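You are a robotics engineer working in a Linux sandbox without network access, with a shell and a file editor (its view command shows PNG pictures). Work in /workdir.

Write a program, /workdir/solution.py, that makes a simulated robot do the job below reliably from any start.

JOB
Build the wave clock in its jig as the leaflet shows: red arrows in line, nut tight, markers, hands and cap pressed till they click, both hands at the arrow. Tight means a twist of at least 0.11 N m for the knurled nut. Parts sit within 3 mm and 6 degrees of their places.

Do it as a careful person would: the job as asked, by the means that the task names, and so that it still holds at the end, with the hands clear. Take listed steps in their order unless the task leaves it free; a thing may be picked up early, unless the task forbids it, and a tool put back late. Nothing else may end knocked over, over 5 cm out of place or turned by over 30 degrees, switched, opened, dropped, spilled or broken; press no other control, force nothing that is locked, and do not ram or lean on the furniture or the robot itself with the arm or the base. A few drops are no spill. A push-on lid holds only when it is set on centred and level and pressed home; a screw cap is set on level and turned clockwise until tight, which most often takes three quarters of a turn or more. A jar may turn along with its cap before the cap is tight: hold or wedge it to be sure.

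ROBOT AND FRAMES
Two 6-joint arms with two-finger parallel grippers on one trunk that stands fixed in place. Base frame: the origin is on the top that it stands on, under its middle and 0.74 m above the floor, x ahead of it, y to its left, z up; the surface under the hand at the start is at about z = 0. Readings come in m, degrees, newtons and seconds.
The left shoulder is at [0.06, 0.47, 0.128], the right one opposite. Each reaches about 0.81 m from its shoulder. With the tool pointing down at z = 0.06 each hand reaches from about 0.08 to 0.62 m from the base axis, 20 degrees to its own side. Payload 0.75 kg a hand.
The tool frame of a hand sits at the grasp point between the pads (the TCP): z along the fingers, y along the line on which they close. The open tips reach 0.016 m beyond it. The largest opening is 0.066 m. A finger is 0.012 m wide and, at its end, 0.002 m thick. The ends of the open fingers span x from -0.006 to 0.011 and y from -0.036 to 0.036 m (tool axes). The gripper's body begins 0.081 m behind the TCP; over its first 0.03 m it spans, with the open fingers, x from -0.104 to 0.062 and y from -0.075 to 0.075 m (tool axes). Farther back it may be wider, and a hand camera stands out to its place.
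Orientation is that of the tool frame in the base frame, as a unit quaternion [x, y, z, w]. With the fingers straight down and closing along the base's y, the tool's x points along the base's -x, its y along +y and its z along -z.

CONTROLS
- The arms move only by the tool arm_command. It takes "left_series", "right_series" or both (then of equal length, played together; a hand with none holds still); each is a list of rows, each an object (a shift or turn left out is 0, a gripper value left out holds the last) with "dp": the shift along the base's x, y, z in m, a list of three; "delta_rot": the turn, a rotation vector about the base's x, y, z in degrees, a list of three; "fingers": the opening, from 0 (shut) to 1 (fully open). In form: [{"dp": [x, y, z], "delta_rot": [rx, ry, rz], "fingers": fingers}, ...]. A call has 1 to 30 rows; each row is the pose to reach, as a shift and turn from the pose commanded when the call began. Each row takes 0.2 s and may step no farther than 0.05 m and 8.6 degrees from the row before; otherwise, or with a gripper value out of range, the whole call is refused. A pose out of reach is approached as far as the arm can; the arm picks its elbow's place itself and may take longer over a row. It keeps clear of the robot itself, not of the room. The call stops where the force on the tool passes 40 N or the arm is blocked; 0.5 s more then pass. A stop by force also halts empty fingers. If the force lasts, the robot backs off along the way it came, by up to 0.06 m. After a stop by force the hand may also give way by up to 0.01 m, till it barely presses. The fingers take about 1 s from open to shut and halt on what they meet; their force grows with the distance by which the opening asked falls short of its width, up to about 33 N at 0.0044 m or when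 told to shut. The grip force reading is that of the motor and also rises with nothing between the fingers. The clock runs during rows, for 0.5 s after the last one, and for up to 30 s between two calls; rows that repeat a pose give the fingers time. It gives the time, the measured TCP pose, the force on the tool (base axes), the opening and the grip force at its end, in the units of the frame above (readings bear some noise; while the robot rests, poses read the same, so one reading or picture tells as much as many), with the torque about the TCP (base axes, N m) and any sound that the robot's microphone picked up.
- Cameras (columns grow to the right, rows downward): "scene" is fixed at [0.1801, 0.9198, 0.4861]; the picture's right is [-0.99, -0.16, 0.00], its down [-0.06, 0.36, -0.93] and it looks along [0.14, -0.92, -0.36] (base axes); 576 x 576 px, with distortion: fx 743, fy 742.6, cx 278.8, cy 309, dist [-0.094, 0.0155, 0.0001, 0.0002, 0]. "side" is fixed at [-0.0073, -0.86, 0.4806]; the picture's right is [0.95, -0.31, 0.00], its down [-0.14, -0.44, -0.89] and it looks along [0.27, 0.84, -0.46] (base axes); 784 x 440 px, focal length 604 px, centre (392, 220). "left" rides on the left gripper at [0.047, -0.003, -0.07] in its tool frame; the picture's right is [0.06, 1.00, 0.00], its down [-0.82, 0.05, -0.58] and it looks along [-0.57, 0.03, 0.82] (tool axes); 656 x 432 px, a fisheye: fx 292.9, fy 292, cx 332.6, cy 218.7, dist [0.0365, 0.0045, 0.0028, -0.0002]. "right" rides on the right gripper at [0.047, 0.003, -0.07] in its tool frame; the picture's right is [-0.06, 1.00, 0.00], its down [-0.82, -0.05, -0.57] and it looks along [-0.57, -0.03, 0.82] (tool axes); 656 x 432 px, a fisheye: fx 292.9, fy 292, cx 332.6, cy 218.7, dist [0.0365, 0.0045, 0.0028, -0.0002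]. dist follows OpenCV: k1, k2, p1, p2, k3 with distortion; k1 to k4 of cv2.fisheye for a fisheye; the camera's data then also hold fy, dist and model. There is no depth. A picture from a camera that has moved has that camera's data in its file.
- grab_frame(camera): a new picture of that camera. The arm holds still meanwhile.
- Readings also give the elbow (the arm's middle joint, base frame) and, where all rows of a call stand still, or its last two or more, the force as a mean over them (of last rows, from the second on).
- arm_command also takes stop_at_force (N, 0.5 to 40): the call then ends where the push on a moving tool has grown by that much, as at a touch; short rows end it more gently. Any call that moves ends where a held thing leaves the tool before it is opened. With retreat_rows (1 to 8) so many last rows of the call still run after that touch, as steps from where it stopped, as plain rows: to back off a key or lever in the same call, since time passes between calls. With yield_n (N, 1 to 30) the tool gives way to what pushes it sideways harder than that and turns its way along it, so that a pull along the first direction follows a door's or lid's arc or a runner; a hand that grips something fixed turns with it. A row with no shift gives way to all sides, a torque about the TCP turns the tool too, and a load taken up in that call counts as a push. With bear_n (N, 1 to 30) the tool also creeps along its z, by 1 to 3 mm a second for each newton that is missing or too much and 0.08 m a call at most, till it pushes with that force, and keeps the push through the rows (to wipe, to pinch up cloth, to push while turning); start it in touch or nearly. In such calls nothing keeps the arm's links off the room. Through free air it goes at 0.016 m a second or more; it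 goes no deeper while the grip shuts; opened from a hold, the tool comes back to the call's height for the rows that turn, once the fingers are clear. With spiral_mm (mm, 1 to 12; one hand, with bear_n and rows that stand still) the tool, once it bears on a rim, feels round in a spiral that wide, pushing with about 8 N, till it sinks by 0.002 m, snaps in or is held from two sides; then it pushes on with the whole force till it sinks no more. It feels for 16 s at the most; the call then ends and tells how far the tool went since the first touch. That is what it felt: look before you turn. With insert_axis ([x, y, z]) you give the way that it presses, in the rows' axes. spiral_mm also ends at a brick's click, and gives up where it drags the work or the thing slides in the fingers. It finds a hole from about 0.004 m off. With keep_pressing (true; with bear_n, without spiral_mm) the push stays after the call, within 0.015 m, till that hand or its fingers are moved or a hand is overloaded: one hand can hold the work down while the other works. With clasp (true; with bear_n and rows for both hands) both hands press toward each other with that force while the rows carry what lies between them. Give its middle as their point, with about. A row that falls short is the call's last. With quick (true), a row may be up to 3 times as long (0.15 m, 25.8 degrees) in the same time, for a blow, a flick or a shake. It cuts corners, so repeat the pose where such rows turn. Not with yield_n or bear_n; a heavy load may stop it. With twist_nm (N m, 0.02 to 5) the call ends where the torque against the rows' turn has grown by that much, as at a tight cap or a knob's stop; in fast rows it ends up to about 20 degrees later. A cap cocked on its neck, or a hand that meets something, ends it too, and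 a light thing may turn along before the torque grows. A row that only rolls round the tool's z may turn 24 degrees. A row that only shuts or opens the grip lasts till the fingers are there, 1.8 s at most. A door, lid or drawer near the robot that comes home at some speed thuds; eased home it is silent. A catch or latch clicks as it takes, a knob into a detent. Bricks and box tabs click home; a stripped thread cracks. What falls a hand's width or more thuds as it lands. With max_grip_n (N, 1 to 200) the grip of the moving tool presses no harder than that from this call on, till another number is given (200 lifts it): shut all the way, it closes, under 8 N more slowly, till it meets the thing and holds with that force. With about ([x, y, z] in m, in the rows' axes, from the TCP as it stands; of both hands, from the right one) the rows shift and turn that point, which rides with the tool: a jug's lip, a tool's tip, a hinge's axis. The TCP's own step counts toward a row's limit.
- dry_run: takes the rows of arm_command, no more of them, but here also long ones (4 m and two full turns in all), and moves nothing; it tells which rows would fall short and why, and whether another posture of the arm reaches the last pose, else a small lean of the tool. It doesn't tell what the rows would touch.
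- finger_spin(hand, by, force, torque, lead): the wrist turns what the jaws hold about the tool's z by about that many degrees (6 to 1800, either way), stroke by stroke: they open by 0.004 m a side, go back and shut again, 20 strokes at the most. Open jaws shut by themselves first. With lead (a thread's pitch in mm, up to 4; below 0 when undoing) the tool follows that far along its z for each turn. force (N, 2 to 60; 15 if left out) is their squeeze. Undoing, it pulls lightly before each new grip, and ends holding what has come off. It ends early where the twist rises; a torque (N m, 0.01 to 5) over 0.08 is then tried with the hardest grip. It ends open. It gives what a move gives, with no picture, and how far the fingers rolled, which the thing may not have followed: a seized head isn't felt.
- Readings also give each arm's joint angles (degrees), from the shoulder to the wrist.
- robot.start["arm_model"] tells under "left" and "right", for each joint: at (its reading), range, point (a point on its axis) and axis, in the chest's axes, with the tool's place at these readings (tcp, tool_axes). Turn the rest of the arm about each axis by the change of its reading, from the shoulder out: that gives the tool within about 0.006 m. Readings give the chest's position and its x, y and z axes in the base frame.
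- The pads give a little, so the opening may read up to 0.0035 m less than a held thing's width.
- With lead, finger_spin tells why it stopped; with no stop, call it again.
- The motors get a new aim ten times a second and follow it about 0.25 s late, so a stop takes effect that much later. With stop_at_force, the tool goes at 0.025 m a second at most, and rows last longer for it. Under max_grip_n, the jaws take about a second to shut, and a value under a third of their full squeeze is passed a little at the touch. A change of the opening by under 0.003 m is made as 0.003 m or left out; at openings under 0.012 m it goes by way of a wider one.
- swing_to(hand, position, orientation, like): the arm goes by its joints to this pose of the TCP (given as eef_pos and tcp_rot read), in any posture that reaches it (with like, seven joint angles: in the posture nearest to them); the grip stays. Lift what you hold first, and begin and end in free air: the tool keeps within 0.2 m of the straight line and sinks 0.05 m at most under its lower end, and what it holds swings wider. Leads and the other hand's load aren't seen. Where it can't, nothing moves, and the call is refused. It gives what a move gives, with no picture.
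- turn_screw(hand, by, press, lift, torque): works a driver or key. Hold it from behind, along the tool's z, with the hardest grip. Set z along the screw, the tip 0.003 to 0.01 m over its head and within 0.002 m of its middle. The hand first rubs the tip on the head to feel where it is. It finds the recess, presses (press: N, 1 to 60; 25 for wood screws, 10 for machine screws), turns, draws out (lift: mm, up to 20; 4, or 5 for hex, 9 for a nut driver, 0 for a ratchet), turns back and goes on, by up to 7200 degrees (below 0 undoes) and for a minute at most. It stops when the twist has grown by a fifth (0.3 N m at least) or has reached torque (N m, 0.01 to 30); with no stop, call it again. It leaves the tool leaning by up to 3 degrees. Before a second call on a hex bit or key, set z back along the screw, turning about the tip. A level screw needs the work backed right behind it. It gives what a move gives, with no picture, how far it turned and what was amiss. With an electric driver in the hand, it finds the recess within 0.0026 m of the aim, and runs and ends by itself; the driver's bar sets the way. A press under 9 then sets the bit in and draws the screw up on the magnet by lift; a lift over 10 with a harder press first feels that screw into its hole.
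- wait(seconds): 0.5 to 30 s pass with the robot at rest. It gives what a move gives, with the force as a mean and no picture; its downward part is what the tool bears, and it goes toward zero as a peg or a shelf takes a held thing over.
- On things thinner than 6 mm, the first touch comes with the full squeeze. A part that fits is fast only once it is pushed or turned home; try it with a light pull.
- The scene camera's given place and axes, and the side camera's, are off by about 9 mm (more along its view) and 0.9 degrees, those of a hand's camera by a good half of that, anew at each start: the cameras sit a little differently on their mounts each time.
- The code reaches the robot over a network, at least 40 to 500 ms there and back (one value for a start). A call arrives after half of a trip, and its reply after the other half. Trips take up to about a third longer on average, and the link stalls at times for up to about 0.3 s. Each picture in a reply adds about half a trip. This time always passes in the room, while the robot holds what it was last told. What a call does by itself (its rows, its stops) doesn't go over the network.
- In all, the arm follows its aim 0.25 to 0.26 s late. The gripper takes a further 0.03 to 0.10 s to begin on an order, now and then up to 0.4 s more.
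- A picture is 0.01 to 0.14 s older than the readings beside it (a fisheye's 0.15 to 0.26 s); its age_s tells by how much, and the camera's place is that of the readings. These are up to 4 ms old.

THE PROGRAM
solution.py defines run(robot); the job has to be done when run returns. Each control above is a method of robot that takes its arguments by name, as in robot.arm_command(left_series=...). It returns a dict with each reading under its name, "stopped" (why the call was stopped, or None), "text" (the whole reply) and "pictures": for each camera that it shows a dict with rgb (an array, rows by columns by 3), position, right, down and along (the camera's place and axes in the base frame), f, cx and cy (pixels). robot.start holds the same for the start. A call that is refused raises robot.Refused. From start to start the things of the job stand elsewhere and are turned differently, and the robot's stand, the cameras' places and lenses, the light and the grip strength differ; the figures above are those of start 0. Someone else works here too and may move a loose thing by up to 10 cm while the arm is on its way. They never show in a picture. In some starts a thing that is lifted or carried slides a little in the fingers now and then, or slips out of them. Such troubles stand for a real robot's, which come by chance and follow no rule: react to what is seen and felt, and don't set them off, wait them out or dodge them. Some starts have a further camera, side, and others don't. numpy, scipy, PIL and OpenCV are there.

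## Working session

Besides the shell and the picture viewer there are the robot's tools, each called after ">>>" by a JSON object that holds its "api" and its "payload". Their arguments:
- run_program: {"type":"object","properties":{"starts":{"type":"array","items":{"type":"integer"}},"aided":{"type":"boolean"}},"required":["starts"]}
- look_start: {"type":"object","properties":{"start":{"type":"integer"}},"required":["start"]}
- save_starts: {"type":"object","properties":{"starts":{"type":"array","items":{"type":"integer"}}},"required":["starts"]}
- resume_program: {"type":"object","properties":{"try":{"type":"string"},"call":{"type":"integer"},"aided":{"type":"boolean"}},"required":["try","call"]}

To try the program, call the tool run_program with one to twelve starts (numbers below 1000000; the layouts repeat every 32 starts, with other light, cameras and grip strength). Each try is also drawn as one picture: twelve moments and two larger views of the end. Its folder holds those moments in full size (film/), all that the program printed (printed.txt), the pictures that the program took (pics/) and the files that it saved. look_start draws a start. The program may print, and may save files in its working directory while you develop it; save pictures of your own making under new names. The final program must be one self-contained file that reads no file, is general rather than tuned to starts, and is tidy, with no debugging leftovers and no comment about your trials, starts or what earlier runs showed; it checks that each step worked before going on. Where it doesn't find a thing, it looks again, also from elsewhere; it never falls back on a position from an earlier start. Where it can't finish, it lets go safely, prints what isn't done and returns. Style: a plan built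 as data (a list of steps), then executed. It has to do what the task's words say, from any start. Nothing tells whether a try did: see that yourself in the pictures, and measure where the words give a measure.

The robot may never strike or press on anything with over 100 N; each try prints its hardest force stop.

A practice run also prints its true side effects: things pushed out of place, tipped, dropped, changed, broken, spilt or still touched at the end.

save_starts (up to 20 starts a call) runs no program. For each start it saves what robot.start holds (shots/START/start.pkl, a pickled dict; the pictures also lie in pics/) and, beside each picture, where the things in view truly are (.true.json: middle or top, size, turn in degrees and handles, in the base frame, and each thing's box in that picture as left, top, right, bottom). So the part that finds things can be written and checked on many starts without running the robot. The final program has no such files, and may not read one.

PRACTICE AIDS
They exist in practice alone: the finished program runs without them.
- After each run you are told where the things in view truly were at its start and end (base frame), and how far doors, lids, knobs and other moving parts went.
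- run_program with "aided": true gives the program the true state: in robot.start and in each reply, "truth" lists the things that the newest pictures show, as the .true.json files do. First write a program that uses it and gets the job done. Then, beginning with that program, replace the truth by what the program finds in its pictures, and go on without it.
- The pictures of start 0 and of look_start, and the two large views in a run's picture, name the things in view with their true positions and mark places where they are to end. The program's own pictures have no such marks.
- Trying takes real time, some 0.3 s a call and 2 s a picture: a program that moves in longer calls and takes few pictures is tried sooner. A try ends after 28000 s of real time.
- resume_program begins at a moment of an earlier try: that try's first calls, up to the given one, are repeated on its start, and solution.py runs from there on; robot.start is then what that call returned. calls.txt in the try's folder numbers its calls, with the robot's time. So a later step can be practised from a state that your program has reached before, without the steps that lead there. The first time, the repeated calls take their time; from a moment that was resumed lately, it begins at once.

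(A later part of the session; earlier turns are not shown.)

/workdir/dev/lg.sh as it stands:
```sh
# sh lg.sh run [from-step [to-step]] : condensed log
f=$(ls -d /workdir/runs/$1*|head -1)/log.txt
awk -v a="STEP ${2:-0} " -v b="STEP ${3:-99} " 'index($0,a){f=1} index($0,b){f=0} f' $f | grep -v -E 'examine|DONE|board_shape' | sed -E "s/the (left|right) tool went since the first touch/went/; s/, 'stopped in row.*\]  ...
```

View /workdir/tmp/m.png

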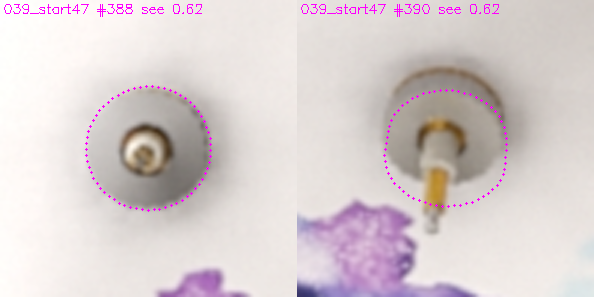

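```bash
cd /workdir; for d in runs/03[679]_*; do echo -n "$(basename $d) "; awk '/STEP 12 /{f=1} /STEP 13 |STEP 25 /{f=0} f' $d/log.txt | grep -E "see knurled" | head -2 | sed -E 's/.*d \[[^]]*\] \[[^,]*, [^,]*, ([0-9.]+)\].*sup ([0-9.]+).*/z\1 s\2/' | tr '\n' ' '; grep -c twist_nm $d/calls.txt; done; head -c 600 runs/039_start47/calls.txt; sed -n 320,324p runs/039_start47/calls.txt | cut -c1-200
```

```text
036_start14 0
036_start15 0
036_start17 0
036_start2 0
036_start21 z60.6 s0.90 z56.5 s0.73 0
036_start22 z60.6 s0.77 z56.3 s0.67 0
036_start23 z60.9 s0.78 z57.0 s0.64 0
036_start5 z60.9 s0.89 z56.3 s0.76 0
037_start34 z61.3 s0.91 z56.5 s0.75 0
037_start37 z60.9 s0.89 z55.4 s0.61 0
037_start41 z61.0 s0.85 z57.0 s0.73 0
037_start47 0
037_start49 z59.9 s0.93 z55.6 s0.74 0
037_start52 z59.7 s0.86 z55.3 s0.76 0
037_start55 z60.5 s0.75 z55.4 s0.70 0
037_start56 z60.8 s0.93 z56.2 s0.70 0
039_start34 z61.0 s0.89 z56.3 s0.70 0
039_start41 z61.2 s0.76 z56.4 s0.75 0
039_start47 z60.2 s0.80 z61.7 s0.62 0
039_start49 z61.4 s0.73 z56.5 s0.73 0
039_start52 z61.6 s0.74 z55.8 s0.69 0
039_start62 z61.3 s0.83 z56.2 s0.58 0
1 2.2 s arm_command
2 4.4 s arm_command
3 4.4 s grab_frame
4 6.7 s arm_command
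5 6.8 s grab_frame
6 9.6 s arm_command
7 11.8 s arm_command
8 11.8 s grab_frame
9 14.1 s arm_command
10 14.1 s grab_frame
11 17.6 s arm_command
12 17.6 s grab_frame
13 22.9 s arm_command
14 23.0 s grab_frame
15 28.3 s arm_command
16 28.4 s grab_frame
17 33.8 s arm_command
18 33.9 s grab_frame
19 40.6 s arm_command
20 43.0 s arm_command
21 43.0 s grab_frame
22 47.1 s arm_command
23 47.1 s grab_frame
24 53.8 s arm_command
25 54.6 s arm_command
26 54.7 s grab_frame
27 59.1 s arm_command
28 59.2 s grab_frame
29 64.6 s a320 738.6 s arm_command
321 740.6 s arm_command
322 742.0 s arm_command
323 743.5 s arm_command
324 744.9 s arm_command
```

```bash
cd /workdir; W=200 sh dev/lg.sh 039_start34 26 | grep -v -E "TRIAL|push|refit" | tail -22
```

```text
#1050 spiral [-0.1 1.1 0.3] [ 1.5 -0.2 -1.1] F [-1.8 -1.3 13.2] w 0.0108
#1051 NOTE right None ['heard: snap'] at [301.3 100.1 97.7] w 0.0108
#1052 let_go [301.5 101.4 78.6] yaw75.7 tilt0.1 miss [-0.1 1.4 -1.5]
#1060 see red cap d [0.9 0.3 0.1] [302.6 100.3 80.2] yaw-0.3 tilt0.1 sup 0.99/80 dial [303.0 100.1 55.0] yaw-0.7 tilt0.0 jig yaw -0.0
#1060 STEP 28 clock looked over
#1066 fit check_clock minute hand d [-0.9 0.3 -2.3] [ 0.1 -0.1 0.8] sup 0.29/105 -> [301.7 100.8 69.9] yaw0.4 tilt0.1
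#1066 PRINT Setback: the minute hand is not seen in its place.
#1066 RECOVER
#1072 fit check_clock minute hand d [-0.8 0.1 -2.6] [0.1 0.1 0.6] sup 0.29/105 -> [302.1 100.4 69.6] yaw0.3 tilt0.1
#1072 PRINT Setback: the minute hand is not seen in its place.
#1072 RECOVER
#1078 fit check_clock minute hand d [-0.9 0.1 -1.8] [0.1 0.1 1. ] sup 0.29/107 -> [301.8 100.3 70.4] yaw0.6 tilt0.1
#1078 PRINT Setback: the minute hand is not seen in its place.
#1078 RECOVER
#1084 fit check_clock minute hand d [-0.9 0.1 -2.1] [0.1 0.1 0.8] sup 0.28/103 -> [302.0 100.3 70.1] yaw0.5 tilt0.1
#1084 PRINT Setback: the minute hand is not seen in its place.
#1084 RECOVER
#1090 fit check_clock minute hand d [-0.8 0.1 -1.5] [0.1 0.1 1. ] sup 0.25/92 -> [302.2 100.5 70.7] yaw0.7 tilt0.1
#1090 PRINT Setback: the minute hand is not seen in its place.
#1090 RECOVER
#1096 fit check_clock minute hand d [-0.8 0.2 -2.3] [0.1 0.1 0.7] sup 0.26/96 -> [302.2 100.4 69.9] yaw0.4 tilt0.1
#1096 PRINT Setback: the minute hand is not seen in its place.
```

```bash
cd /workdir/dev; python sf.py 039_start34:1066:check; W=200 sh lg.sh 039_start34 25 | grep -E "see "; grep -h -E "check_clock|see (hour|minute)" ../runs/03[79]_*/log.txt | sed -E 's/dial \[.*//' | cut -c1-120
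```

```text
#658 see hour hand d [-0.2 0.8 0.4] [301.3 101.3 64.1] yaw-4.1 tilt0.4 sup 0.84/178 dial [301.8 101.1 55.0] yaw-0.6 tilt0.0 jig yaw -0.0
#969 see minute hand d [-0.3 -0.0 0.7] [301.3 101.6 72.9] yaw1.0 tilt0.2 sup 0.37/92 dial [301.8 101.5 55.0] yaw-0.7 tilt0.0 jig yaw -0.0
#1060 see red cap d [0.9 0.3 0.1] [302.6 100.3 80.2] yaw-0.3 tilt0.1 sup 0.99/80 dial [303.0 100.1 55.0] yaw-0.7 tilt0.0 jig yaw -0.0
#957   see hour hand d [0.2, 0.7, -0.3] [302.5, 101.8, 63.4] yaw-0.8 tilt0.7 sup 0.83/177 
#1014   see minute hand d [-0.6, -0.2, 0.7] [302.0, 101.4, 72.9] yaw4.0 tilt0.2 sup 0.35/90 
#1054   fit check_clock minute hand d [-0.7, -0.2, -0.2] [0.1 0.1 0.9] sup 0.25/90 -> [300.8, 101.2, 72.0] yaw1.0 tilt0.
#1060   fit check_clock minute hand d [-0.8, -0.1, -0.2] [0.1 0.1 0.9] sup 0.25/93 -> [300.6, 101.4, 72.0] yaw1.0 tilt0.
#1066   fit check_clock minute hand d [-0.8, 0.1, 0.1] [0.1 0.  0.8] sup 0.26/94 -> [300.7, 101.5, 72.3] yaw0.9 tilt0.1
#1072   fit check_clock minute hand d [-0.7, -0.1, -0.2] [0.1 0.1 0.9] sup 0.25/93 -> [300.8, 101.4, 72.0] yaw1.0 tilt0.
#1078   fit check_clock minute hand d [-0.9, -0.1, -0.5] [0.1 0.1 0.6] sup 0.27/99 -> [300.8, 101.3, 71.7] yaw0.7 tilt0.
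#1084   fit check_clock minute hand d [-0.7, -0.2, -0.6] [0.1 0.1 0.8] sup 0.26/96 -> [300.8, 101.2, 71.6] yaw0.8 tilt0.
#956   see hour hand d [-0.0, 0.3, -0.4] [355.4, 52.7, 63.3] yaw3.2 tilt0.9 sup 0.89/191 
#1004   see minute hand d [-0.3, -0.1, 0.2] [355.0, 52.7, 72.4] yaw1.2 tilt1.1 sup 0.64/188 
#1061   fit check_clock minute hand d [-0.4, -0.1, 0.9] [-0.1 -0.   0.6] sup 0.52/194 -> [355.9, 52.7, 73.1] yaw1.7 tilt
#1061   fit check_clock red cap d [-0.3, 0.0, 0.3] [-0.  0.  0.] sup 0.92/86 -> [355.9, 52.8, 80.4] yaw61.1 tilt0.0
#798   see hour hand d [0.5, 0.5, 0.4] [256.3, 49.7, 64.1] yaw2.0 tilt1.1 sup 0.88/202 
#848   see minute hand d [0.7, 0.2, 0.3] [256.3, 49.8, 72.5] yaw1.5 tilt1.1 sup 0.62/187 
#885   fit check_clock minute hand d [-0.1, -0.5, 0.2] [-0.   0.   0.4] sup 0.48/187 -> [255.9, 49.8, 72.4] yaw2.5 tilt0
#885   fit check_clock red cap d [0.2, -0.3, -0.2] [-0.1  0.  -0.2] sup 0.98/92 -> [256.2, 50.0, 79.9] yaw76.9 tilt0.1
#893   see hour hand d [-0.5, 0.2, -0.0] [346.2, 47.4, 63.7] yaw-4.6 tilt1.2 sup 0.88/200 
#897   see hour hand d [-0.3, 0.7, 0.2] [346.0, 47.2, 63.9] yaw-4.6 tilt1.2 sup 0.89/200 
#901   see hour hand d [0.1, 0.8, 0.0] [346.1, 47.1, 63.7] yaw-4.3 tilt0.8 sup 0.86/192 
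#905   see hour hand d [-0.0, 0.9, -0.1] [346.1, 47.3, 63.6] yaw-4.5 tilt1.1 sup 0.87/193 
#909   see hour hand d [-0.0, 0.5, 0.1] [346.0, 47.0, 63.8] yaw-4.4 tilt1.1 sup 0.89/200 
#913   see hour hand d [0.2, 0.9, -0.1] [346.2, 47.2, 63.6] yaw-4.4 tilt1.1 sup 0.88/197 
#932   see hour hand d [-0.6, -0.4, 0.2] [351.4, 52.0, 63.9] yaw1.6 tilt1.0 sup 0.86/189 
#981   see minute hand d [0.5, -0.2, 0.3] [351.1, 52.0, 72.5] yaw0.1 tilt0.8 sup 0.63/181 
#1018   fit check_clock minute hand d [-0.3, 0.1, 0.7] [-0.1 -0.1 -0.6] sup 0.50/193 -> [351.3, 52.3, 72.9] yaw0.8 tilt0
#1018   fit check_clock red cap d [-0.1, 0.2, 0.1] [-0. -0. -0.] sup 0.92/88 -> [351.6, 52.4, 80.2] yaw61.4 tilt0.0
#829   see hour hand d [-0.7, -0.9, 0.4] [349.7, 46.3, 64.1] yaw-2.3 tilt1.2 sup 0.89/200 
#876   see minute hand d [-0.3, 0.7, 0.6] [349.2, 47.7, 72.8] yaw-2.1 tilt0.9 sup 0.65/186 
#908   fit check_clock minute hand d [-0.6, -0.4, 0.7] [-0.1  0.  -0.6] sup 0.52/206 -> [349.2, 47.5, 72.9] yaw-1.6 tilt
#908   fit check_clock red cap d [-0.5, -0.3, 0.1] [-0.  0. -0.] sup 0.94/94 -> [349.3, 47.6, 80.2] yaw58.9 tilt0.0
#758   see hour hand d [-0.2, 0.9, 0.4] [252.0, 46.7, 64.1] yaw-0.3 tilt1.1 sup 0.85/194 
#797   see minute hand d [-0.2, 0.3, 0.6] [251.8, 46.6, 72.8] yaw-0.1 tilt1.2 sup 0.61/186 
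#854   fit check_clock minute hand d [-0.6, 0.0, 0.3] [-0.   0.2  0.7] sup 0.57/218 -> [251.4, 46.9, 72.5] yaw0.6 tilt0.
#854   fit check_clock red cap d [-0.3, 0.3, 0.0] [-0.1 -0.  -0.1] sup 0.97/91 -> [251.6, 47.1, 80.1] yaw74.7 tilt0.1
#658   see hour hand d [-0.2, 0.8, 0.4] [301.3, 101.3, 64.1] yaw-4.1 tilt0.4 sup 0.84/178 
#969   see minute hand d [-0.3, -0.0, 0.7] [301.3, 101.6, 72.9] yaw1.0 tilt0.2 sup 0.37/92 
#1066   fit check_clock minute hand d [-0.9, 0.3, -2.3] [ 0.1 -0.1  0.8] sup 0.29/105 -> [301.7, 100.8, 69.9] yaw0.4 til
#1072   fit check_clock minute hand d [-0.8, 0.1, -2.6] [0.1 0.1 0.6] sup 0.29/105 -> [302.1, 100.4, 69.6] yaw0.3 tilt0.
#1078   fit check_clock minute hand d [-0.9, 0.1, -1.8] [0.1 0.1 1. ] sup 0.29/107 -> [301.8, 100.3, 70.4] yaw0.6 tilt0.
#1084   fit check_clock minute hand d [-0.9, 0.1, -2.1] [0.1 0.1 0.8] sup 0.28/103 -> [302.0, 100.3, 70.1] yaw0.5 tilt0.
#1090   fit check_clock minute hand d [-0.8, 0.1, -1.5] [0.1 0.1 1. ] sup 0.25/92 -> [302.2, 100.5, 70.7] yaw0.7 tilt0.1
#1096   fit check_clock minute hand d [-0.8, 0.2, -2.3] [0.1 0.1 0.7] sup 0.26/96 -> [302.2, 100.4, 69.9] yaw0.4 tilt0.1
#616   see hour hand d [-0.3, -0.4, 0.4] [257.3, 48.9, 64.1] yaw2.4 tilt1.1 sup 0.87/197 
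#786   see minute hand d [-0.4, 0.5, 0.3] [256.1, 49.5, 72.5] yaw0.2 tilt1.2 sup 0.64/197 
#903   fit check_clock minute hand d [-1.0, -0.3, -0.1] [-0.   0.   0.3] sup 0.52/201 -> [256.2, 49.5, 72.1] yaw0.8 tilt
#903   fit check_clock red cap d [-0.6, 0.1, 0.1] [-0.  -0.  -0.1] sup 0.94/88 -> [256.6, 49.9, 80.2] yaw75.4 tilt0.1
#657   see hour hand d [-0.5, -0.0, -0.5] [346.7, 48.5, 63.2] yaw-0.1 tilt1.2 sup 0.90/197 
#853   see minute hand d [-0.2, -0.4, 0.1] [346.0, 48.3, 72.3] yaw0.2 tilt0.9 sup 0.63/181 
#972   fit check_clock minute hand d [-0.3, -0.1, 0.8] [-0.1  0.1  0.7] sup 0.55/207 -> [347.1, 48.2, 73.0] yaw0.5 tilt0
#972   fit check_clock red cap d [-0.4, 0.1, 0.4] [ 0.   0.  -0.1] sup 0.92/86 -> [347.1, 48.4, 80.5] yaw59.7 tilt0.0
#451   see hour hand d [0.9, 0.7, 5.9] [353.1, 53.5, 69.6] yaw-0.8 tilt0.5 sup 0.28/63 
#455   see hour hand d [0.5, -0.6, 9.9] [352.8, 52.2, 73.6] yaw-18.6 tilt0.2 sup 0.26/63 
#459   see hour hand d [0.0, 1.2, 7.5] [352.2, 53.9, 71.2] yaw-15.3 tilt0.2 sup 0.28/66 
#463   see hour hand d [0.9, 0.1, 6.4] [353.1, 52.9, 70.1] yaw-13.4 tilt0.4 sup 0.29/68 
#467   see hour hand d [-0.1, 3.2, -1.9] [352.1, 55.9, 61.8] yaw-6.6 tilt0.4 sup 0.32/72 
```

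View /workdir/tmp/m.png

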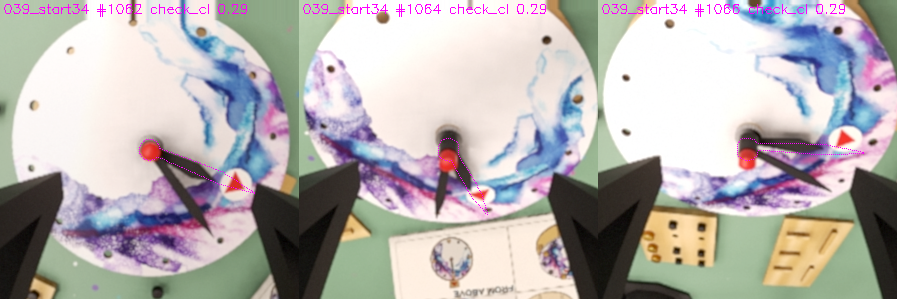

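```bash
cd /workdir/dev; W=230 sh lg.sh 037_start34 26 27 | grep -v -E "refit"; echo; W=200 sh lg.sh 039_start34 26 27 | grep -v -E "refit|push3|TRIAL" | head -40
```

```text
#957 STEP 26 minute hand clicked on
#962 plan_move minute hand [425.2 -112.9 16.1] yaw-93.8 tilt0.3 dial NONE
#962 plan_move minute hand [425.2 -112.9 16.1] yaw-93.8 tilt0.3 right gripyaw [1.0 -0.0 -0.09] lean 5/5 depth 2.5 to table [115.0 75.0 0.3] yaw-90.0 tilt0.0 q [ 44. 35. 76. 1. 66. -45.] [85. 43. 64. -2. 68. -6.]
#964 fit take minute hand d [0.0 0.7 0.0] [-0. 0. -0.1] sup 0.73/97 -> [425.3 -112.1 16.1] yaw-93.9 tilt0.3
#967 take w 0.0129
#969 fit measure_load minute hand d [-0.4 -0.1 0.5] [-0. 0.2 -0.2] sup 0.61/62 -> [-0.4 -0.1 0.5]
#971 let_go [114.3 75.5 0.7] yaw-90.0 tilt0.1 miss [-0.6 0.5 0.4]
#979 plan_move minute hand [114.2 75.6 0.3] yaw-89.9 tilt0.1 left gripyaw [-1.0 0.0 0.0] lean 0/0 depth 2.5 to dial [302.8 101.5 72.2] yaw0.1 tilt0.0 q [ 82. 20. 105. -0. 56. -11.] [56. 21. 88. -0. 72. 53.]
#981 fit take minute hand d [0.3 0.3 0.0] [-0. 0. -0.1] sup 0.98/177 -> [114.5 75.9 0.3] yaw-89.9 tilt0.1
#985 take w 0.0129
#988 fit measure_load minute hand d [-0.3 0.1 0.8] [-0. 0.7 4.4] sup 0.78/120 -> [-0.3 0.1 0.8]
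#993 before [-0.2 -0.1 13.4] [ 0. -0.1 -0.4] F [-0.6 2.3 5.6] w 0.0129
#994 NOTE left None ['went: [-0.001 -0.0004 -0.005]'] at [304.4 100.7 97.1] w 0.0129
#994 spiral [-1.1 -0.6 8.6] [-1.1 -0.6 -0.5] F [-1.9 3.6 9.1] w 0.0129
#994 before [-1.1 -0.6 8.6] [-1.1 -0.6 -0.5] F [-1.9 3.6 9.1] w 0.0129
#995 NOTE left None ['went: [0.0 -0.0001 -0.0005]'] at [304.5 100.5 96.6] w 0.0126
#995 spiral [-1.0 -0.7 8.1] [-1.1 -0.9 -0.5] F [-0.5 2. 14. ] w 0.0126
#995 before [-1.0 -0.7 8.1] [-1.1 -0.9 -0.5] F [-0.5 2. 14. ] w 0.0126
#996 NOTE left None ['went: [0.0003 -0.0002 -0.0011]'] at [304.7 100.3 95.6] w 0.0122
#996 spiral [-0.8 -1.0 7.0] [-0.7 -0.6 -1.2] F [ 0.2 2. 15.7] w 0.0122
#997 push12 [-0.8 -0.9 -0.9] [-0. 0. 0.9] F [-4. 8.2 20.7] w 0.0122
#998 push20 [-0.7 -0.9 -1.0] [0.1 0. 1. ] F [-1.7 3.5 28.5] w 0.0122
#999 NOTE left the force on the tool passed its limit at 40 N (the readings are from after the stop) ['stopped in row 5 (left hand): the force on the tool passed its limit at 40 N (the readings are from after the stop); the comman
#999 push26 [-0.7 -0.9 -0.8] [-0.1 0.1 1.1] F [-1.8 1.5 -1. ] w 0.0122
#1000 push3 [-0.8 -0.9 -0.9] [-0. 0.1 0.2] F [-2.6 2.9 2.2] w 0.0122
#1001 fit measure_load minute hand d [0.3 -0.3 10.5] [-0. 0.8 -3.9] sup 0.21/32 -> [0.3 -0.3 10.5]
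#1001 let_go [301.7 100.7 71.3] yaw0.2 tilt0.1 miss [-0.8 -0.9 -0.9]
#1008 NOTE left None ['heard: snap'] at [306.2 101.6 96.1] w 0.0083
#1008 push12 at [302.9 101.6 80.6] F [ 1.5 -1.9 13. ]
#1009 push0 at [302.9 101.8 80.6] F [ 0. -0.1 -0.6]
#1010 press height 0.3
#1014 see minute hand d [-0.6 -0.2 0.7] [302.0 101.4 72.9] yaw4.0 tilt0.2 sup 0.35/90 dial [302.6 101.2 55.0] yaw0.1 tilt0.0 jig yaw 0.0

#658 STEP 26 minute hand clicked on
#663 plan_move minute hand [425.2 -112.7 16.0] yaw-93.7 tilt0.0 dial NONE
#663 plan_move minute hand [425.2 -112.7 16.0] yaw-93.7 tilt0.0 right gripyaw [1.0 -0.0 0.0] lean 0/0 depth 2.5 to table [130.0 30.0 0.3] yaw-105.0 tilt0.0 q [ 45. 38. 71. -2. 72. -42.] [83. 38. 74. -
#665 fit take minute hand d [0.1 0.1 0.0] [-0. 0. -0.1] sup 0.74/101 -> [425.3 -112.6 16.0] yaw-93.8 tilt0.0
#669 take w 0.0129
#671 fit measure_load minute hand d [-0.6 -0.1 0.9] [ 0. 1.6 -0.1] sup 0.99/103 -> [-0.6 -0.1 0.9]
#674 let_go [130.1 31.5 0.6] yaw-104.9 tilt0.2 miss [0.0 1.4 0.4]
#681 plan_move minute hand [130.4 31.2 0.4] yaw-104.5 tilt0.2 left gripyaw [-1.0 0.0 0.0] lean 0/0 depth 2.5 to dial [301.8 101.1 72.2] yaw-0.3 tilt0.0 q [ 81. 27. 93. 0. 61. -27.] [57. 21. 88. -0. 72
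#684 fit take minute hand d [-0.1 0.9 0.0] [-0. 0. 0.1] sup 0.97/175 -> [130.3 32.0 0.4] yaw-104.5 tilt0.2
#688 take w 0.0129
#690 fit measure_load minute hand d [-0.1 0.1 1.2] [-0. 0.8 -0.1] sup 0.80/122 -> [-0.1 0.1 1.2]
#729 fit measure_load minute hand d [0.1 0.2 -0.2] [-0. 5.6 -1.5] sup 0.78/111 -> [0.1 0.2 -0.2]
#770 fit measure_load minute hand d [-0.1 0.1 2.4] [ 0.1 -0.7 -6.1] sup 0.35/33 -> [-0.1 0.1 2.4]
#808 fit measure_load minute hand d [-0.1 0.2 2.5] [-0.1 1.3 -7.5] sup 0.42/34 -> [-0.1 0.2 2.5]
#844 fit measure_load minute hand d [-0.0 -0.0 0.3] [ -0. 0.1 -14.6] sup 0.76/32 -> [-0.0 -0.0 0.3]
#846 fit measure_load minute hand d [-0.1 -0.0 0.1] [0. 0.1 0.3] sup 0.90/37 -> [-0.1 -0.0 0.1]
#848 before [0.1 -0.3 11.9] [-0.2 -0. -0.1] F [ 0.8 -1.5 2. ] w 0.0122
#849 NOTE left None ['went: [0.0003 0.0001 -0.0002]'] at [304.3 100.7 94.2] w 0.0122
#849 spiral [0.5 -0.8 8.1] [-0.4 -0.8 -0.6] F [ 1.2 0.9 11.9] w 0.0122
#849 before [0.5 -0.8 8.1] [-0.4 -0.8 -0.6] F [ 1.2 0.9 11.9] w 0.0122
#850 NOTE left None ['went: [0.0 0.0 -0.0001]'] at [304.2 100.7 94.1] w 0.0122
#850 spiral [0.4 -0.7 8.0] [-0.5 -0.6 -0.7] F [ 1.8 0.4 14. ] w 0.0122
#850 before [0.4 -0.7 8.0] [-0.5 -0.6 -0.7] F [ 1.8 0.4 14. ] w 0.0122
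#851 NOTE left None ['went: [0.0001 0.0 -0.0002]'] at [304.3 100.7 93.9] w 0.0122
#851 spiral [0.5 -0.7 7.8] [-0.5 -0.6 -0.9] F [ 1. 0.4 13.4] w 0.0122
#852 push12 [0.3 -0.6 2.1] [-0.2 -0.3 0.6] F [-3.8 7.4 24.5] w 0.0122
#854 fit measure_load minute hand d [-0.1 -0.1 6.3] [-0. -0.2 0.8] sup 0.87/41 -> [-0.1 -0.1 6.3]
#854 PRINT Setback: the minute hand does not find its way in.
#854 RECOVER
#857 fit measure_load minute hand d [-0.1 -0.0 0.1] [ 0. -0.3 -0.1] sup 0.76/35 -> [-0.1 -0.0 0.1]
#861 before [0.1 0.0 12.7] [ 0. -0.1 0.3] F [-0.7 3.4 2.6] w 0.0122
#862 NOTE left None ['went: [-0.001 0.0011 -0.0044]'] at [303.6 102.0 88.0] w 0.0122
#862 spiral [-0.4 0.9 8.3] [-1.1 -0.2 -0.1] F [ 0.4 -0.8 13.7] w 0.0122
#862 before [-0.4 0.9 8.3] [-1.1 -0.2 -0.1] F [ 0.4 -0.8 13.7] w 0.0122
#863 NOTE left None ['went: [0.0 0.0 0.0]'] at [303.7 102.0 88.0] w 0.0122
#863 spiral [-0.3 0.8 8.3] [-1.1 -0.2 -0.5] F [ 2.3 -2.3 13.5] w 0.0122
#863 before [-0.3 0.8 8.3] [-1.1 -0.2 -0.5] F [ 2.3 -2.3 13.5] w 0.0122
#864 NOTE left None ['went: [0.0 0.0 0.0]'] at [303.7 102.0 88.0] w 0.0122
#864 spiral [-0.3 0.8 8.3] [-0.9 -0.1 -0.7] F [ 1.9 -2.7 11.6] w 0.0122
#865 push12 [-0.4 0.7 7.9] [-0.9 -0.3 0.4] F [-4. 6.5 29.3] w 0.0122
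```

```bash
cd /workdir/dev; grep -n "PRINT" ../runs/037_start{37,41,49,52,55,56,34}/log.txt | cut -c9-130; n=$(grep -n "has not clicked" ../runs/037_start41/log.txt | head -1 | cut -d: -f1); sed -n "$((n-32)),$((n+30))p" ../runs/037_start41/log.txt | grep -v -E "examine|board_shape" | sed -E 's/ +/ /g; s/, / /g; s/cpu.*//' | cut -c1-170
```

```text
037_start37/log.txt:242:#558 PRINT Setback: the small marker does not find its way in.
037_start37/log.txt:260:#573 PRINT Setback: the small marker does not find its way in.
037_start37/log.txt:278:#627 PRINT Setback: the small marker does not find its way in.
037_start37/log.txt:290:#653 PRINT Setback: the small marker does not find its way in.
037_start41/log.txt:162:#480 PRINT Setback: the large marker does not find its way in.
037_start41/log.txt:181:#511 PRINT Setback: the large marker has not clicked home.
037_start41/log.txt:377:#826 PRINT Setback: the minute hand does not find its way in.
037_start49/log.txt:164:#462 PRINT Setback: the large marker does not find its way in.
037_start49/log.txt:337:#747 PRINT Setback: the small marker is no longer where it was seen.
037_start49/log.txt:379:#837 PRINT Setback: no hand can bring the small marker to its place.
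037_start49/log.txt:408:#893 PRINT Setback: the hour hand does not point at the arrow.
037_start49/log.txt:412:#897 PRINT Setback: the hour hand does not point at the arrow.
037_start49/log.txt:416:#901 PRINT Setback: the hour hand does not point at the arrow.
037_start49/log.txt:420:#905 PRINT Setback: the hour hand does not point at the arrow.
037_start49/log.txt:424:#909 PRINT Setback: the hour hand does not point at the arrow.
037_start49/log.txt:428:#913 PRINT Setback: the hour hand does not point at the arrow.
037_start52/log.txt:360:#809 PRINT Setback: the hour hand does not find its way in.
037_start52/log.txt:376:#827 PRINT Setback: the hour hand does not find its way in.
037_start52/log.txt:397:#872 PRINT Setback: the hour hand does not find its way in.
037_start52/log.txt:419:#886 PRINT Setback: the hour hand does not find its way in.
037_start55/log.txt:49:#157 PRINT Setback: the rubber washer does not sit on its seat.
037_start55/log.txt:123:#382 PRINT Setback: the large marker is no longer where it was seen.
037_start34/log.txt:160:#449 PRINT Setback: the large marker does not find its way in.
037_start34/log.txt:172:#465 PRINT Setback: the large marker does not find its way in.
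037_start34/log.txt:411:#848 PRINT Setback: the hour hand does not find its way in.
037_start34/log.txt:427:#865 PRINT Setback: the hour hand does not find its way in.
037_start34/log.txt:448:#896 PRINT Setback: the hour hand does not find its way in.
037_start34/log.txt:464:#908 PRINT Setback: the hour hand does not find its way in.
037_start34/log.txt:559:#1054 PRINT Setback: the minute hand is not seen in its place.
037_start34/log.txt:563:#1060 PRINT Setback: the minute hand is not seen in its place.
037_start34/log.txt:567:#1066 PRINT Setback: the minute hand is not seen in its place.
037_start34/log.txt:571:#1072 PRINT Setback: the minute hand is not seen in its place.
037_start34/log.txt:575:#1078 PRINT Setback: the minute hand is not seen in its place.
037_start34/log.txt:579:#1084 PRINT Setback: the minute hand is not seen in its place.
#460 plan_move large marker [64.5 -241.4 5.9] yaw-0.0 tilt0.1 right gripyaw lean 25/25 depth 1.5 to dial [251.6 146.3 55.0] yaw77.9 tilt0.0 q [ 69. -14. 154. 38. 38. -97.
#462 fit take large marker d [0.3 -0.2 0.0] [ 0. 0. -0.] sup 0.90/76 -> [64.8 -241.6 5.9] yaw-0.0 tilt0.1
#471 take w 0.0165 
#473 fit measure_load large marker d [-0.0 0.0 0.1] [ 0. -0.3 0. ] sup 0.95/57 -> [-0.0 0.0 0.1]
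#473 fit refit dial_shape d [-0.0 -0.2 0.4] [ 0.1 0. -0.1] sup 0.81/71 -> [256.4 49.9 55.4] yaw2.8 tilt0.1
#475 down [0.4 0.8 6.3] [ 0.3 -0.2 0.2] F [-0.8 0.2 -1.5] w 0.0165
#476 push4 [0.4 0.9 6.3] [ 0.4 -0.3 0.2] F [1.5 5. 6.7] w 0.0165
#476 before [0.4 0.9 6.3] [ 0.4 -0.3 0.2] F [1.5 5. 6.7] w 0.0165
#477 NOTE right stopped in row 5 (right hand): it sank and bears again or is held from two sides; the commanded pose is now the measured one ['the right tool went since t
#477 spiral [-0.1 -0.5 -1.7] [ 1.4 -0.3 -0.9] F [1.4 5.8 1.1] w 0.0165
#478 push12 [-2.8 -1.4 -1.8] [-0.4 0. 0.1] F [-2. -3.5 8.8] w 0.0165
#479 push3 [-2.8 -1.4 -1.9] [-0.3 0.1 0.1] F [ 3.5 10.6 6.6] w 0.0165
#480 fit measure_load large marker d [-0.3 0.0 4.5] [-0. -1.5 0. ] sup 0.89/51 -> [-0.3 0.0 4.5]
#480 PRINT Setback: the large marker does not find its way in.
#480 RECOVER
#483 fit measure_load large marker d [-0.1 -0.1 -0.1] [ 0. -0.5 0. ] sup 0.65/36 -> [-0.1 -0.1 -0.1]
#483 fit refit dial_shape d [-0.4 -0.4 0.4] [ 0. -0. 1.] sup 0.76/69 -> [256.1 49.5 55.4] yaw3.8 tilt0.1
#492 down [0.0 0.3 5.5] [ 0.1 0.1 -0. ] F [2.1 6.9 1.2] w 0.0165
#493 push4 [0.2 -0.5 4.8] [-0.2 -0. 0. ] F [ -4. -12.9 0.5] w 0.0165
#493 before [0.2 -0.5 4.8] [-0.2 -0. 0. ] F [ -4. -12.9 0.5] w 0.0165
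#494 NOTE right None ['the right tool went since the first touch: [-0.0014 -0.0002 0.0]'] at [248.6 144.6 73.7] w 0.0165
#494 spiral [-0.7 0.4 2.4] [ 1. -0.5 -1.1] F [ 6.1 13.5 11.9] w 0.0165
#495 push12 [-1.0 -0.1 2.3] [ 0.3 -0.3 -0.4] F [-0.6 -4.3 17.8] w 0.0165
#496 push20 [-1.0 -0.2 2.2] [ 0.3 -0.2 -0.4] F [ 4.2 11.4 32. ] w 0.0165
#497 push26 [-1.1 -0.3 2.3] [ 0.1 -0. -0.3] F [ -2.7 -10.2 30.5] w 0.0165
#498 push31 [-1.0 -0.5 2.3] [ 0. 0.1 -0.3] F [-2.4 -9. 35.3] w 0.0165
#499 push3 [-1.1 -0.5 2.2] [ 0.3 0. -0.3] F [ 2.2 9.9 11.1] w 0.0165
#500 fit measure_load large marker d [-0.0 0.1 0.5] [-0. -0.1 -0. ] sup 0.93/50 -> [-0.0 0.1 0.5]
#500 let_go [248.5 145.1 57.7] yaw78.6 tilt0.4 miss [-1.2 -0.6 2.7]
#509 push12 at [249.3 146.1 62.7] F [0.3 1.9 7.2]
#510 push0 at [249.2 145.6 62.6] F [ 3.9 14.8 -1. ]
#511 press height -4.9 
#511 PRINT Setback: the large marker has not clicked home.
#511 RECOVER
#518 plan_move large marker [249.1 145.6 55.1] yaw-0.0 tilt0.1 left gripyaw lean 0/0 depth 3.5 to dial [249.7 145.6 55.0] yaw-56.2 tilt0.0 q [ 60. 11. 107. 0. 65. -1.] [ 
#520 fit take large marker d [-0.1 -0.1 0.0] [ 0. 0. -0.] sup 0.73/57 -> [249.0 145.6 55.1] yaw-0.0 tilt0.1
#525 take w 0.0165 
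#527 fit measure_load large marker d [-0.9 0.0 1.7] [-0. -0.6 -0. ] sup 0.96/45 -> [-0.9 0.0 1.7]
#527 fit refit dial_shape d [0.1 0.9 0.7] [-0. -0. 0.7] sup 0.92/71 -> [256.2 50.4 55.7] yaw4.5 tilt0.0
#534 down [0.2 0.5 3.2] [0. 0. 0.1] F [-0.2 -0.6 -1. ] w 0.0165
#535 push4 [0.1 0.5 2.5] [-0.1 -0.1 0.1] F [-0.5 1.5 0.9] w 0.0165
#536 push12 [0.2 0.5 1.5] [-0.2 -0.2 0.1] F [ 0. -0.9 13.7] w 0.0165
#537 push20 [0.0 0.2 1.1] [-0.2 -0. 0.1] F [-0.7 -1.9 24.2] w 0.0165
#538 push26 [0.1 0.3 1.2] [-0.2 -0.1 0. ] F [-1.2 0.3 28. ] w 0.0165
#539 push31 [0.1 0.4 1.1] [-0.2 -0. 0.1] F [-0.3 -1.1 33.3] w 0.0165
#540 push3 [-0.1 0.1 1.1] [-0.2 -0. 0. ] F [-1.9 2.9 0.5] w 0.0165
#541 fit measure_load large marker d [-0.4 0.0 0.9] [-0. -0.2 0. ] sup 1.00/47 -> [-0.4 0.0 0.9]
#541 let_go [248.3 146.8 57.1] yaw-55.5 tilt0.4 miss [-0.3 0.5 2.1]
#542 NOTE left None ['heard: snap'] at [251.1 143.3 71.5] w 0.0205
#544 DONE 16 clock 1275.8
#544 STEP 17 marker clicked in at 1
#549 plan_move small marker [244.8 -129.1 11.9] yaw0.0 tilt0.0 right gripyaw lean 5/5 depth 3.5 to dial [343.0 9.0 55.0] yaw64.5 tilt0.0 q [ 62. 14. 112. -2. 50. 2.] [60.
#551 fit take small marker d [0.1 0.0 -0.0] [ 0. -0. 0.] sup 1.00/62 -> [244.9 -129.0 11.9] yaw0.0 tilt0.0
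#557 take w 0.0114 
#559 fit measure_load small marker d [0.0 -0.1 -0.2] [0. 0. 0.] sup 0.90/27 -> [0.0 -0.1 -0.2]
#559 fit refit dial_shape d [0.3 -0.2 0.1] [-0. -0. -0.2] sup 0.90/35 -> [256.4 50.3 55.1] yaw4.3 tilt0.0
#567 down [-0.7 -0.8 2.6] [-0. 0.1 -0. ] F [-5.6 -8.4 -1.6] w 0.0114
#568 push4 [-0.5 -0.9 1.8] [ 0. 0.1 -0. ] F [2.7 4.5 2.2] w 0.0114
```

```bash
cd /workdir/dev; cat pp.py; grep -E "^(4[7-9][0-9]|5[0-4][0-9]) .*grab" ../runs/037_start41/calls.txt | tr '\n' ';'; python pp.py 037_start41 473 480 500 515 517 541; grep -n -E "POST|post" ../src/d_landmarks.py ../src/g_room.py ../src/h_bench.py | cut -c1-220
```

```text
# whole pictures by call: python pp.py run call call ... [-s scale]
from sf import *
a=sys.argv[1:]; s=1
if '-s' in a: s=float(a[-1]); a=a[:-2]
d=sorted(glob.glob(f'/workdir/runs/{a[0]}*'))[0]
sheet([cv2.resize(pic(d,int(c),'').rgb,None,fx=s,fy=s,interpolation=cv2.INTER_AREA) for c in a[1:]],cols=2 if s>0.7 else 3,labels=a[1:])
473 1126.7 s grab_frame;480 1151.7 s grab_frame;483 1156.6 s grab_frame;500 1197.9 s grab_frame;516 1230.0 s grab_frame;518 1234.2 s grab_frame;520 1239.1 s grab_frame;527 1250.6 s grab_frame;541 1271.0 s grab_frame;547 1284.0 s grab_frame;549 1288.4 s grab_frame;../src/d_landmarks.py:7:POSTS, POST_TOP = 0.1 * heading(-15.0 + 60 * np.arange(6)), 0.049
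../src/h_bench.py:72:            solids += [Solid(jig, 2 * POCKET_OUTER, 2 * POCKET_OUTER, POCKET_TOP)] + [pillar(jig(post), 0.012, POST_TOP) for post in POSTS]Traceback (most recent call last):
  File "/workdir/dev/pp.py", line 6, in <module>
    sheet([cv2.resize(pic(d,int(c),'').rgb,None,fx=s,fy=s,interpolation=cv2.INTER_AREA) for c in a[1:]],cols=2 if s>0.7 else 3,labels=a[1:])
                      ~~~^^^^^^^^^^^^^
  File "/workdir/dev/sf.py", line 9, in pic
    p=P(); p.rgb=cv2.imread(files[calls.index(call)-len(calls)])[:,:,::-1].copy(); return p
                                  ~~~~~~~~~~~^^^^^^
ValueError: 515 is not in list
```

View /workdir/tmp/m.png

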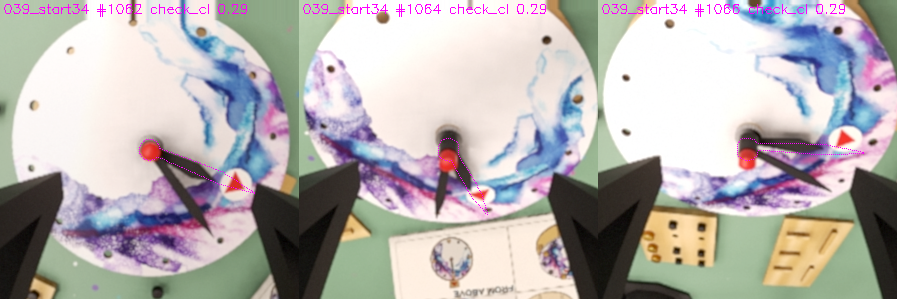

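```bash
cd /workdir/dev; python pp.py 037_start41 480 500 516 518; cat ../runs/037_start41/printed.txt | cut -c1-400 | head -20
```

```text
#480 Setback: the large marker does not find its way in.
#511 Setback: the large marker has not clicked home.
#826 Setback: the minute hand does not find its way in.
all done, call 885
```

View /workdir/tmp/m.png

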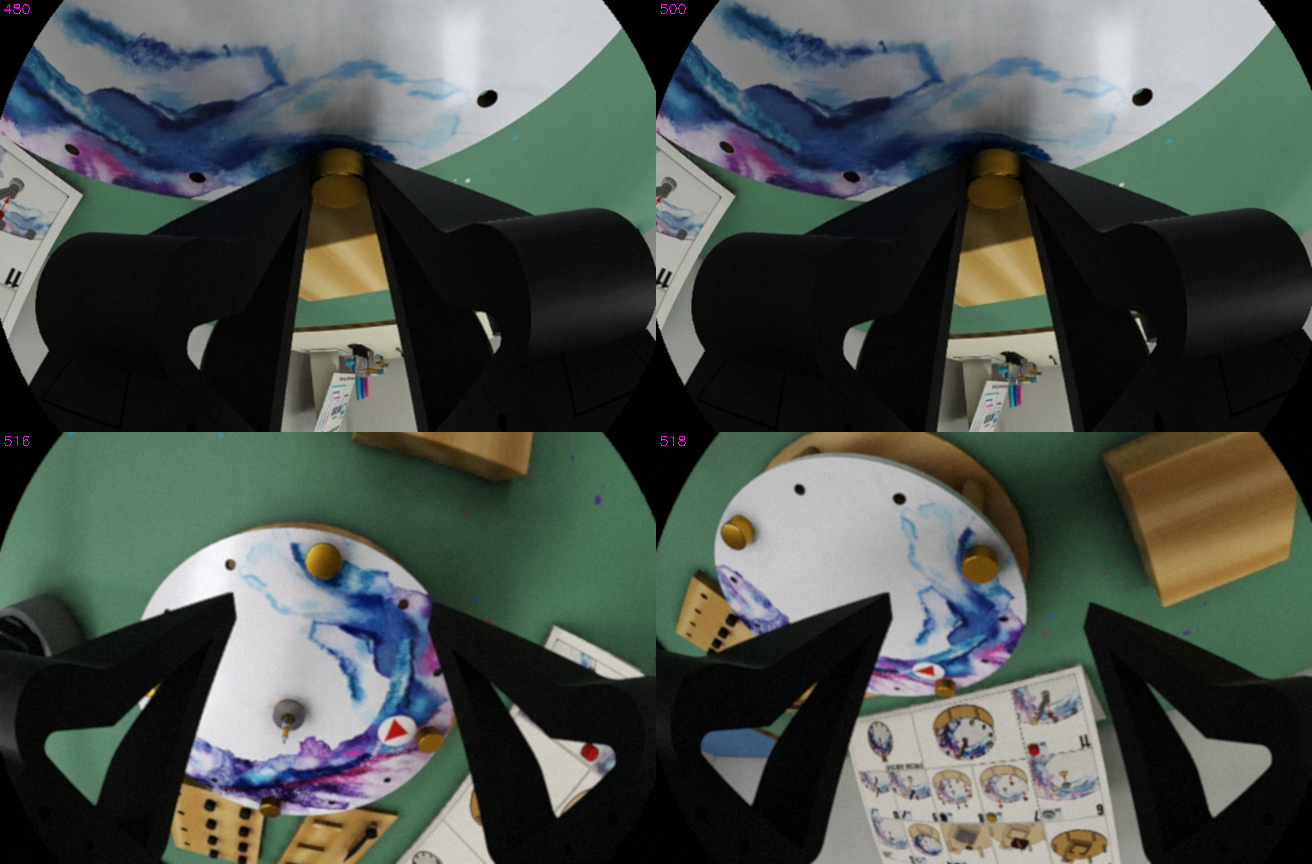

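```bash
cd /workdir/runs; for d in 03[679]_*; do awk -v d=$d '/STEP/{s=$3; nm=$4" "$5} /snap/{sn=$1} /push[0-9]+ at/{ if($2!="push0"){p=p" "$2; l=$0}} /press height/{ if(s>12){ sub(/.*at /,"",l); print d,s,nm,p,"h",$4,(substr(sn,2)+3>=substr($1,2)?"SNAP":"none"),l}; p=""}' $d/log.txt; done | sed -E 's/ +/ /g; s/_start/_/' | cut -c1-150
```

```text
036_21 16 marker clicked push12 h 0.3 SNAP [350.8, 143.7, 65.3] F [-0.1 1.5 14.4]
036_21 19 marker clicked push12 push20 push26 push31 h 3.1 none [299.0, -36.4, 68.1] F [ 2.5 5.1 37. ]
036_21 19 marker clicked push12 push20 push26 push31 h 0.1 none [393.5, -29.8, 66.2] F [ 6.4 8.8 31.7]
036_21 19 marker clicked push12 push20 push26 push31 h 0.5 none [435.4, 0.1, 67.7] F [ 5.6 7.3 30.3]
036_21 19 marker clicked push12 push20 push26 push31 h 0.2 none [351.8, 141.9, 65.2] F [ 4.3 -4.3 28.6]
036_21 19 marker clicked push12 push20 push26 push31 h 0.3 none [256.3, 47.0, 65.8] F [ 3.9 -7.9 32.7]
036_21 19 marker clicked push12 push20 push26 push31 h 0.3 none [350.3, -45.4, 65.8] F [ 3.9 5.5 33.9]
036_21 19 marker clicked push12 push20 push26 push31 h 0.3 none [444.9, 48.0, 67.9] F [-1.3 -1.4 27.8]
036_22 16 marker clicked push12 h 0.1 SNAP [348.8, 193.6, 65.6] F [ 4.1 -4.9 14.6]
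036_23 15 marker clicked push12 push20 h 0.3 SNAP [254.4, 50.8, 65.2] F [-2.1 4.2 17.5]
036_5 26 minute hand push12 push20 push26 push31 h -8.2 none [355.8, 53.0, 72.1] F [ 1.4 -2. 25.8]
036_5 26 minute hand push12 push20 push26 push31 h -8.3 none [358.6, 50.4, 74.0] F [ 1.1 2.9 26.7]
036_5 26 minute hand push12 push20 push26 push31 h -8.3 none [357.0, 50.1, 74.0] F [ 3.8 6.3 28.9]
036_5 26 minute hand push12 push20 push26 push31 h -8.1 none [356.5, 50.6, 74.2] F [ 5.9 10.4 29.8]
037_34 13 marker clicked push12 h 0.7 SNAP [398.4, 96.9, 65.7] F [ 1.7 -2.1 9.7]
037_34 15 marker clicked push12 push20 h -0.1 SNAP [206.9, 104.6, 66.5] F [ 1.2 8.1 19.6]
037_34 25 hour hand push12 h 0.5 SNAP [302.4, 100.5, 72.2] F [ 2.7 -4.6 12.8]
037_34 26 minute hand push12 h 0.3 SNAP [302.9, 101.6, 80.6] F [ 1.5 -1.9 13. ]
037_37 24 marker clicked push12 push20 push26 push31 h 0.5 none [441.2, 100.5, 66.0] F [ 2.6 -2.7 2.4]
037_37 27 red cap push12 push20 h 2.9 SNAP [357.5, 54.6, 93.1] F [ 5.1 8.1 20.3]
037_41 16 marker clicked push12 h -4.9 none [249.3, 146.1, 62.7] F [0.3 1.9 7.2]
037_49 15 marker clicked push12 push20 h -0.1 SNAP [250.2, 47.0, 64.9] F [ 3.2 -5.8 18.5]
037_52 13 marker clicked push12 h 0.4 SNAP [449.3, 46.7, 66.5] F [ 4.6 -4.8 13.1]
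037_56 26 minute hand push12 push20 h 0.5 SNAP [251.0, 50.3, 81.9] F [ 0.2 2.2 18.6]
037_56 27 red cap push12 push20 push26 h 3.1 SNAP [254.7, 51.4, 92.3] F [ 3.7 8.7 31.3]
039_34 26 minute hand push12 h 0.4 SNAP [301.8, 101.4, 80.6] F [ 0.5 -1.7 11.1]
039_49 27 red cap push12 push20 h 2.9 SNAP [347.4, 51.7, 92.6] F [ 2.9 7.7 20.8]
039_52 25 hour hand push12 push20 push26 h -9.1 SNAP [350.4, 52.7, 62.7] F [ 5.4 -7.8 15.4]
```

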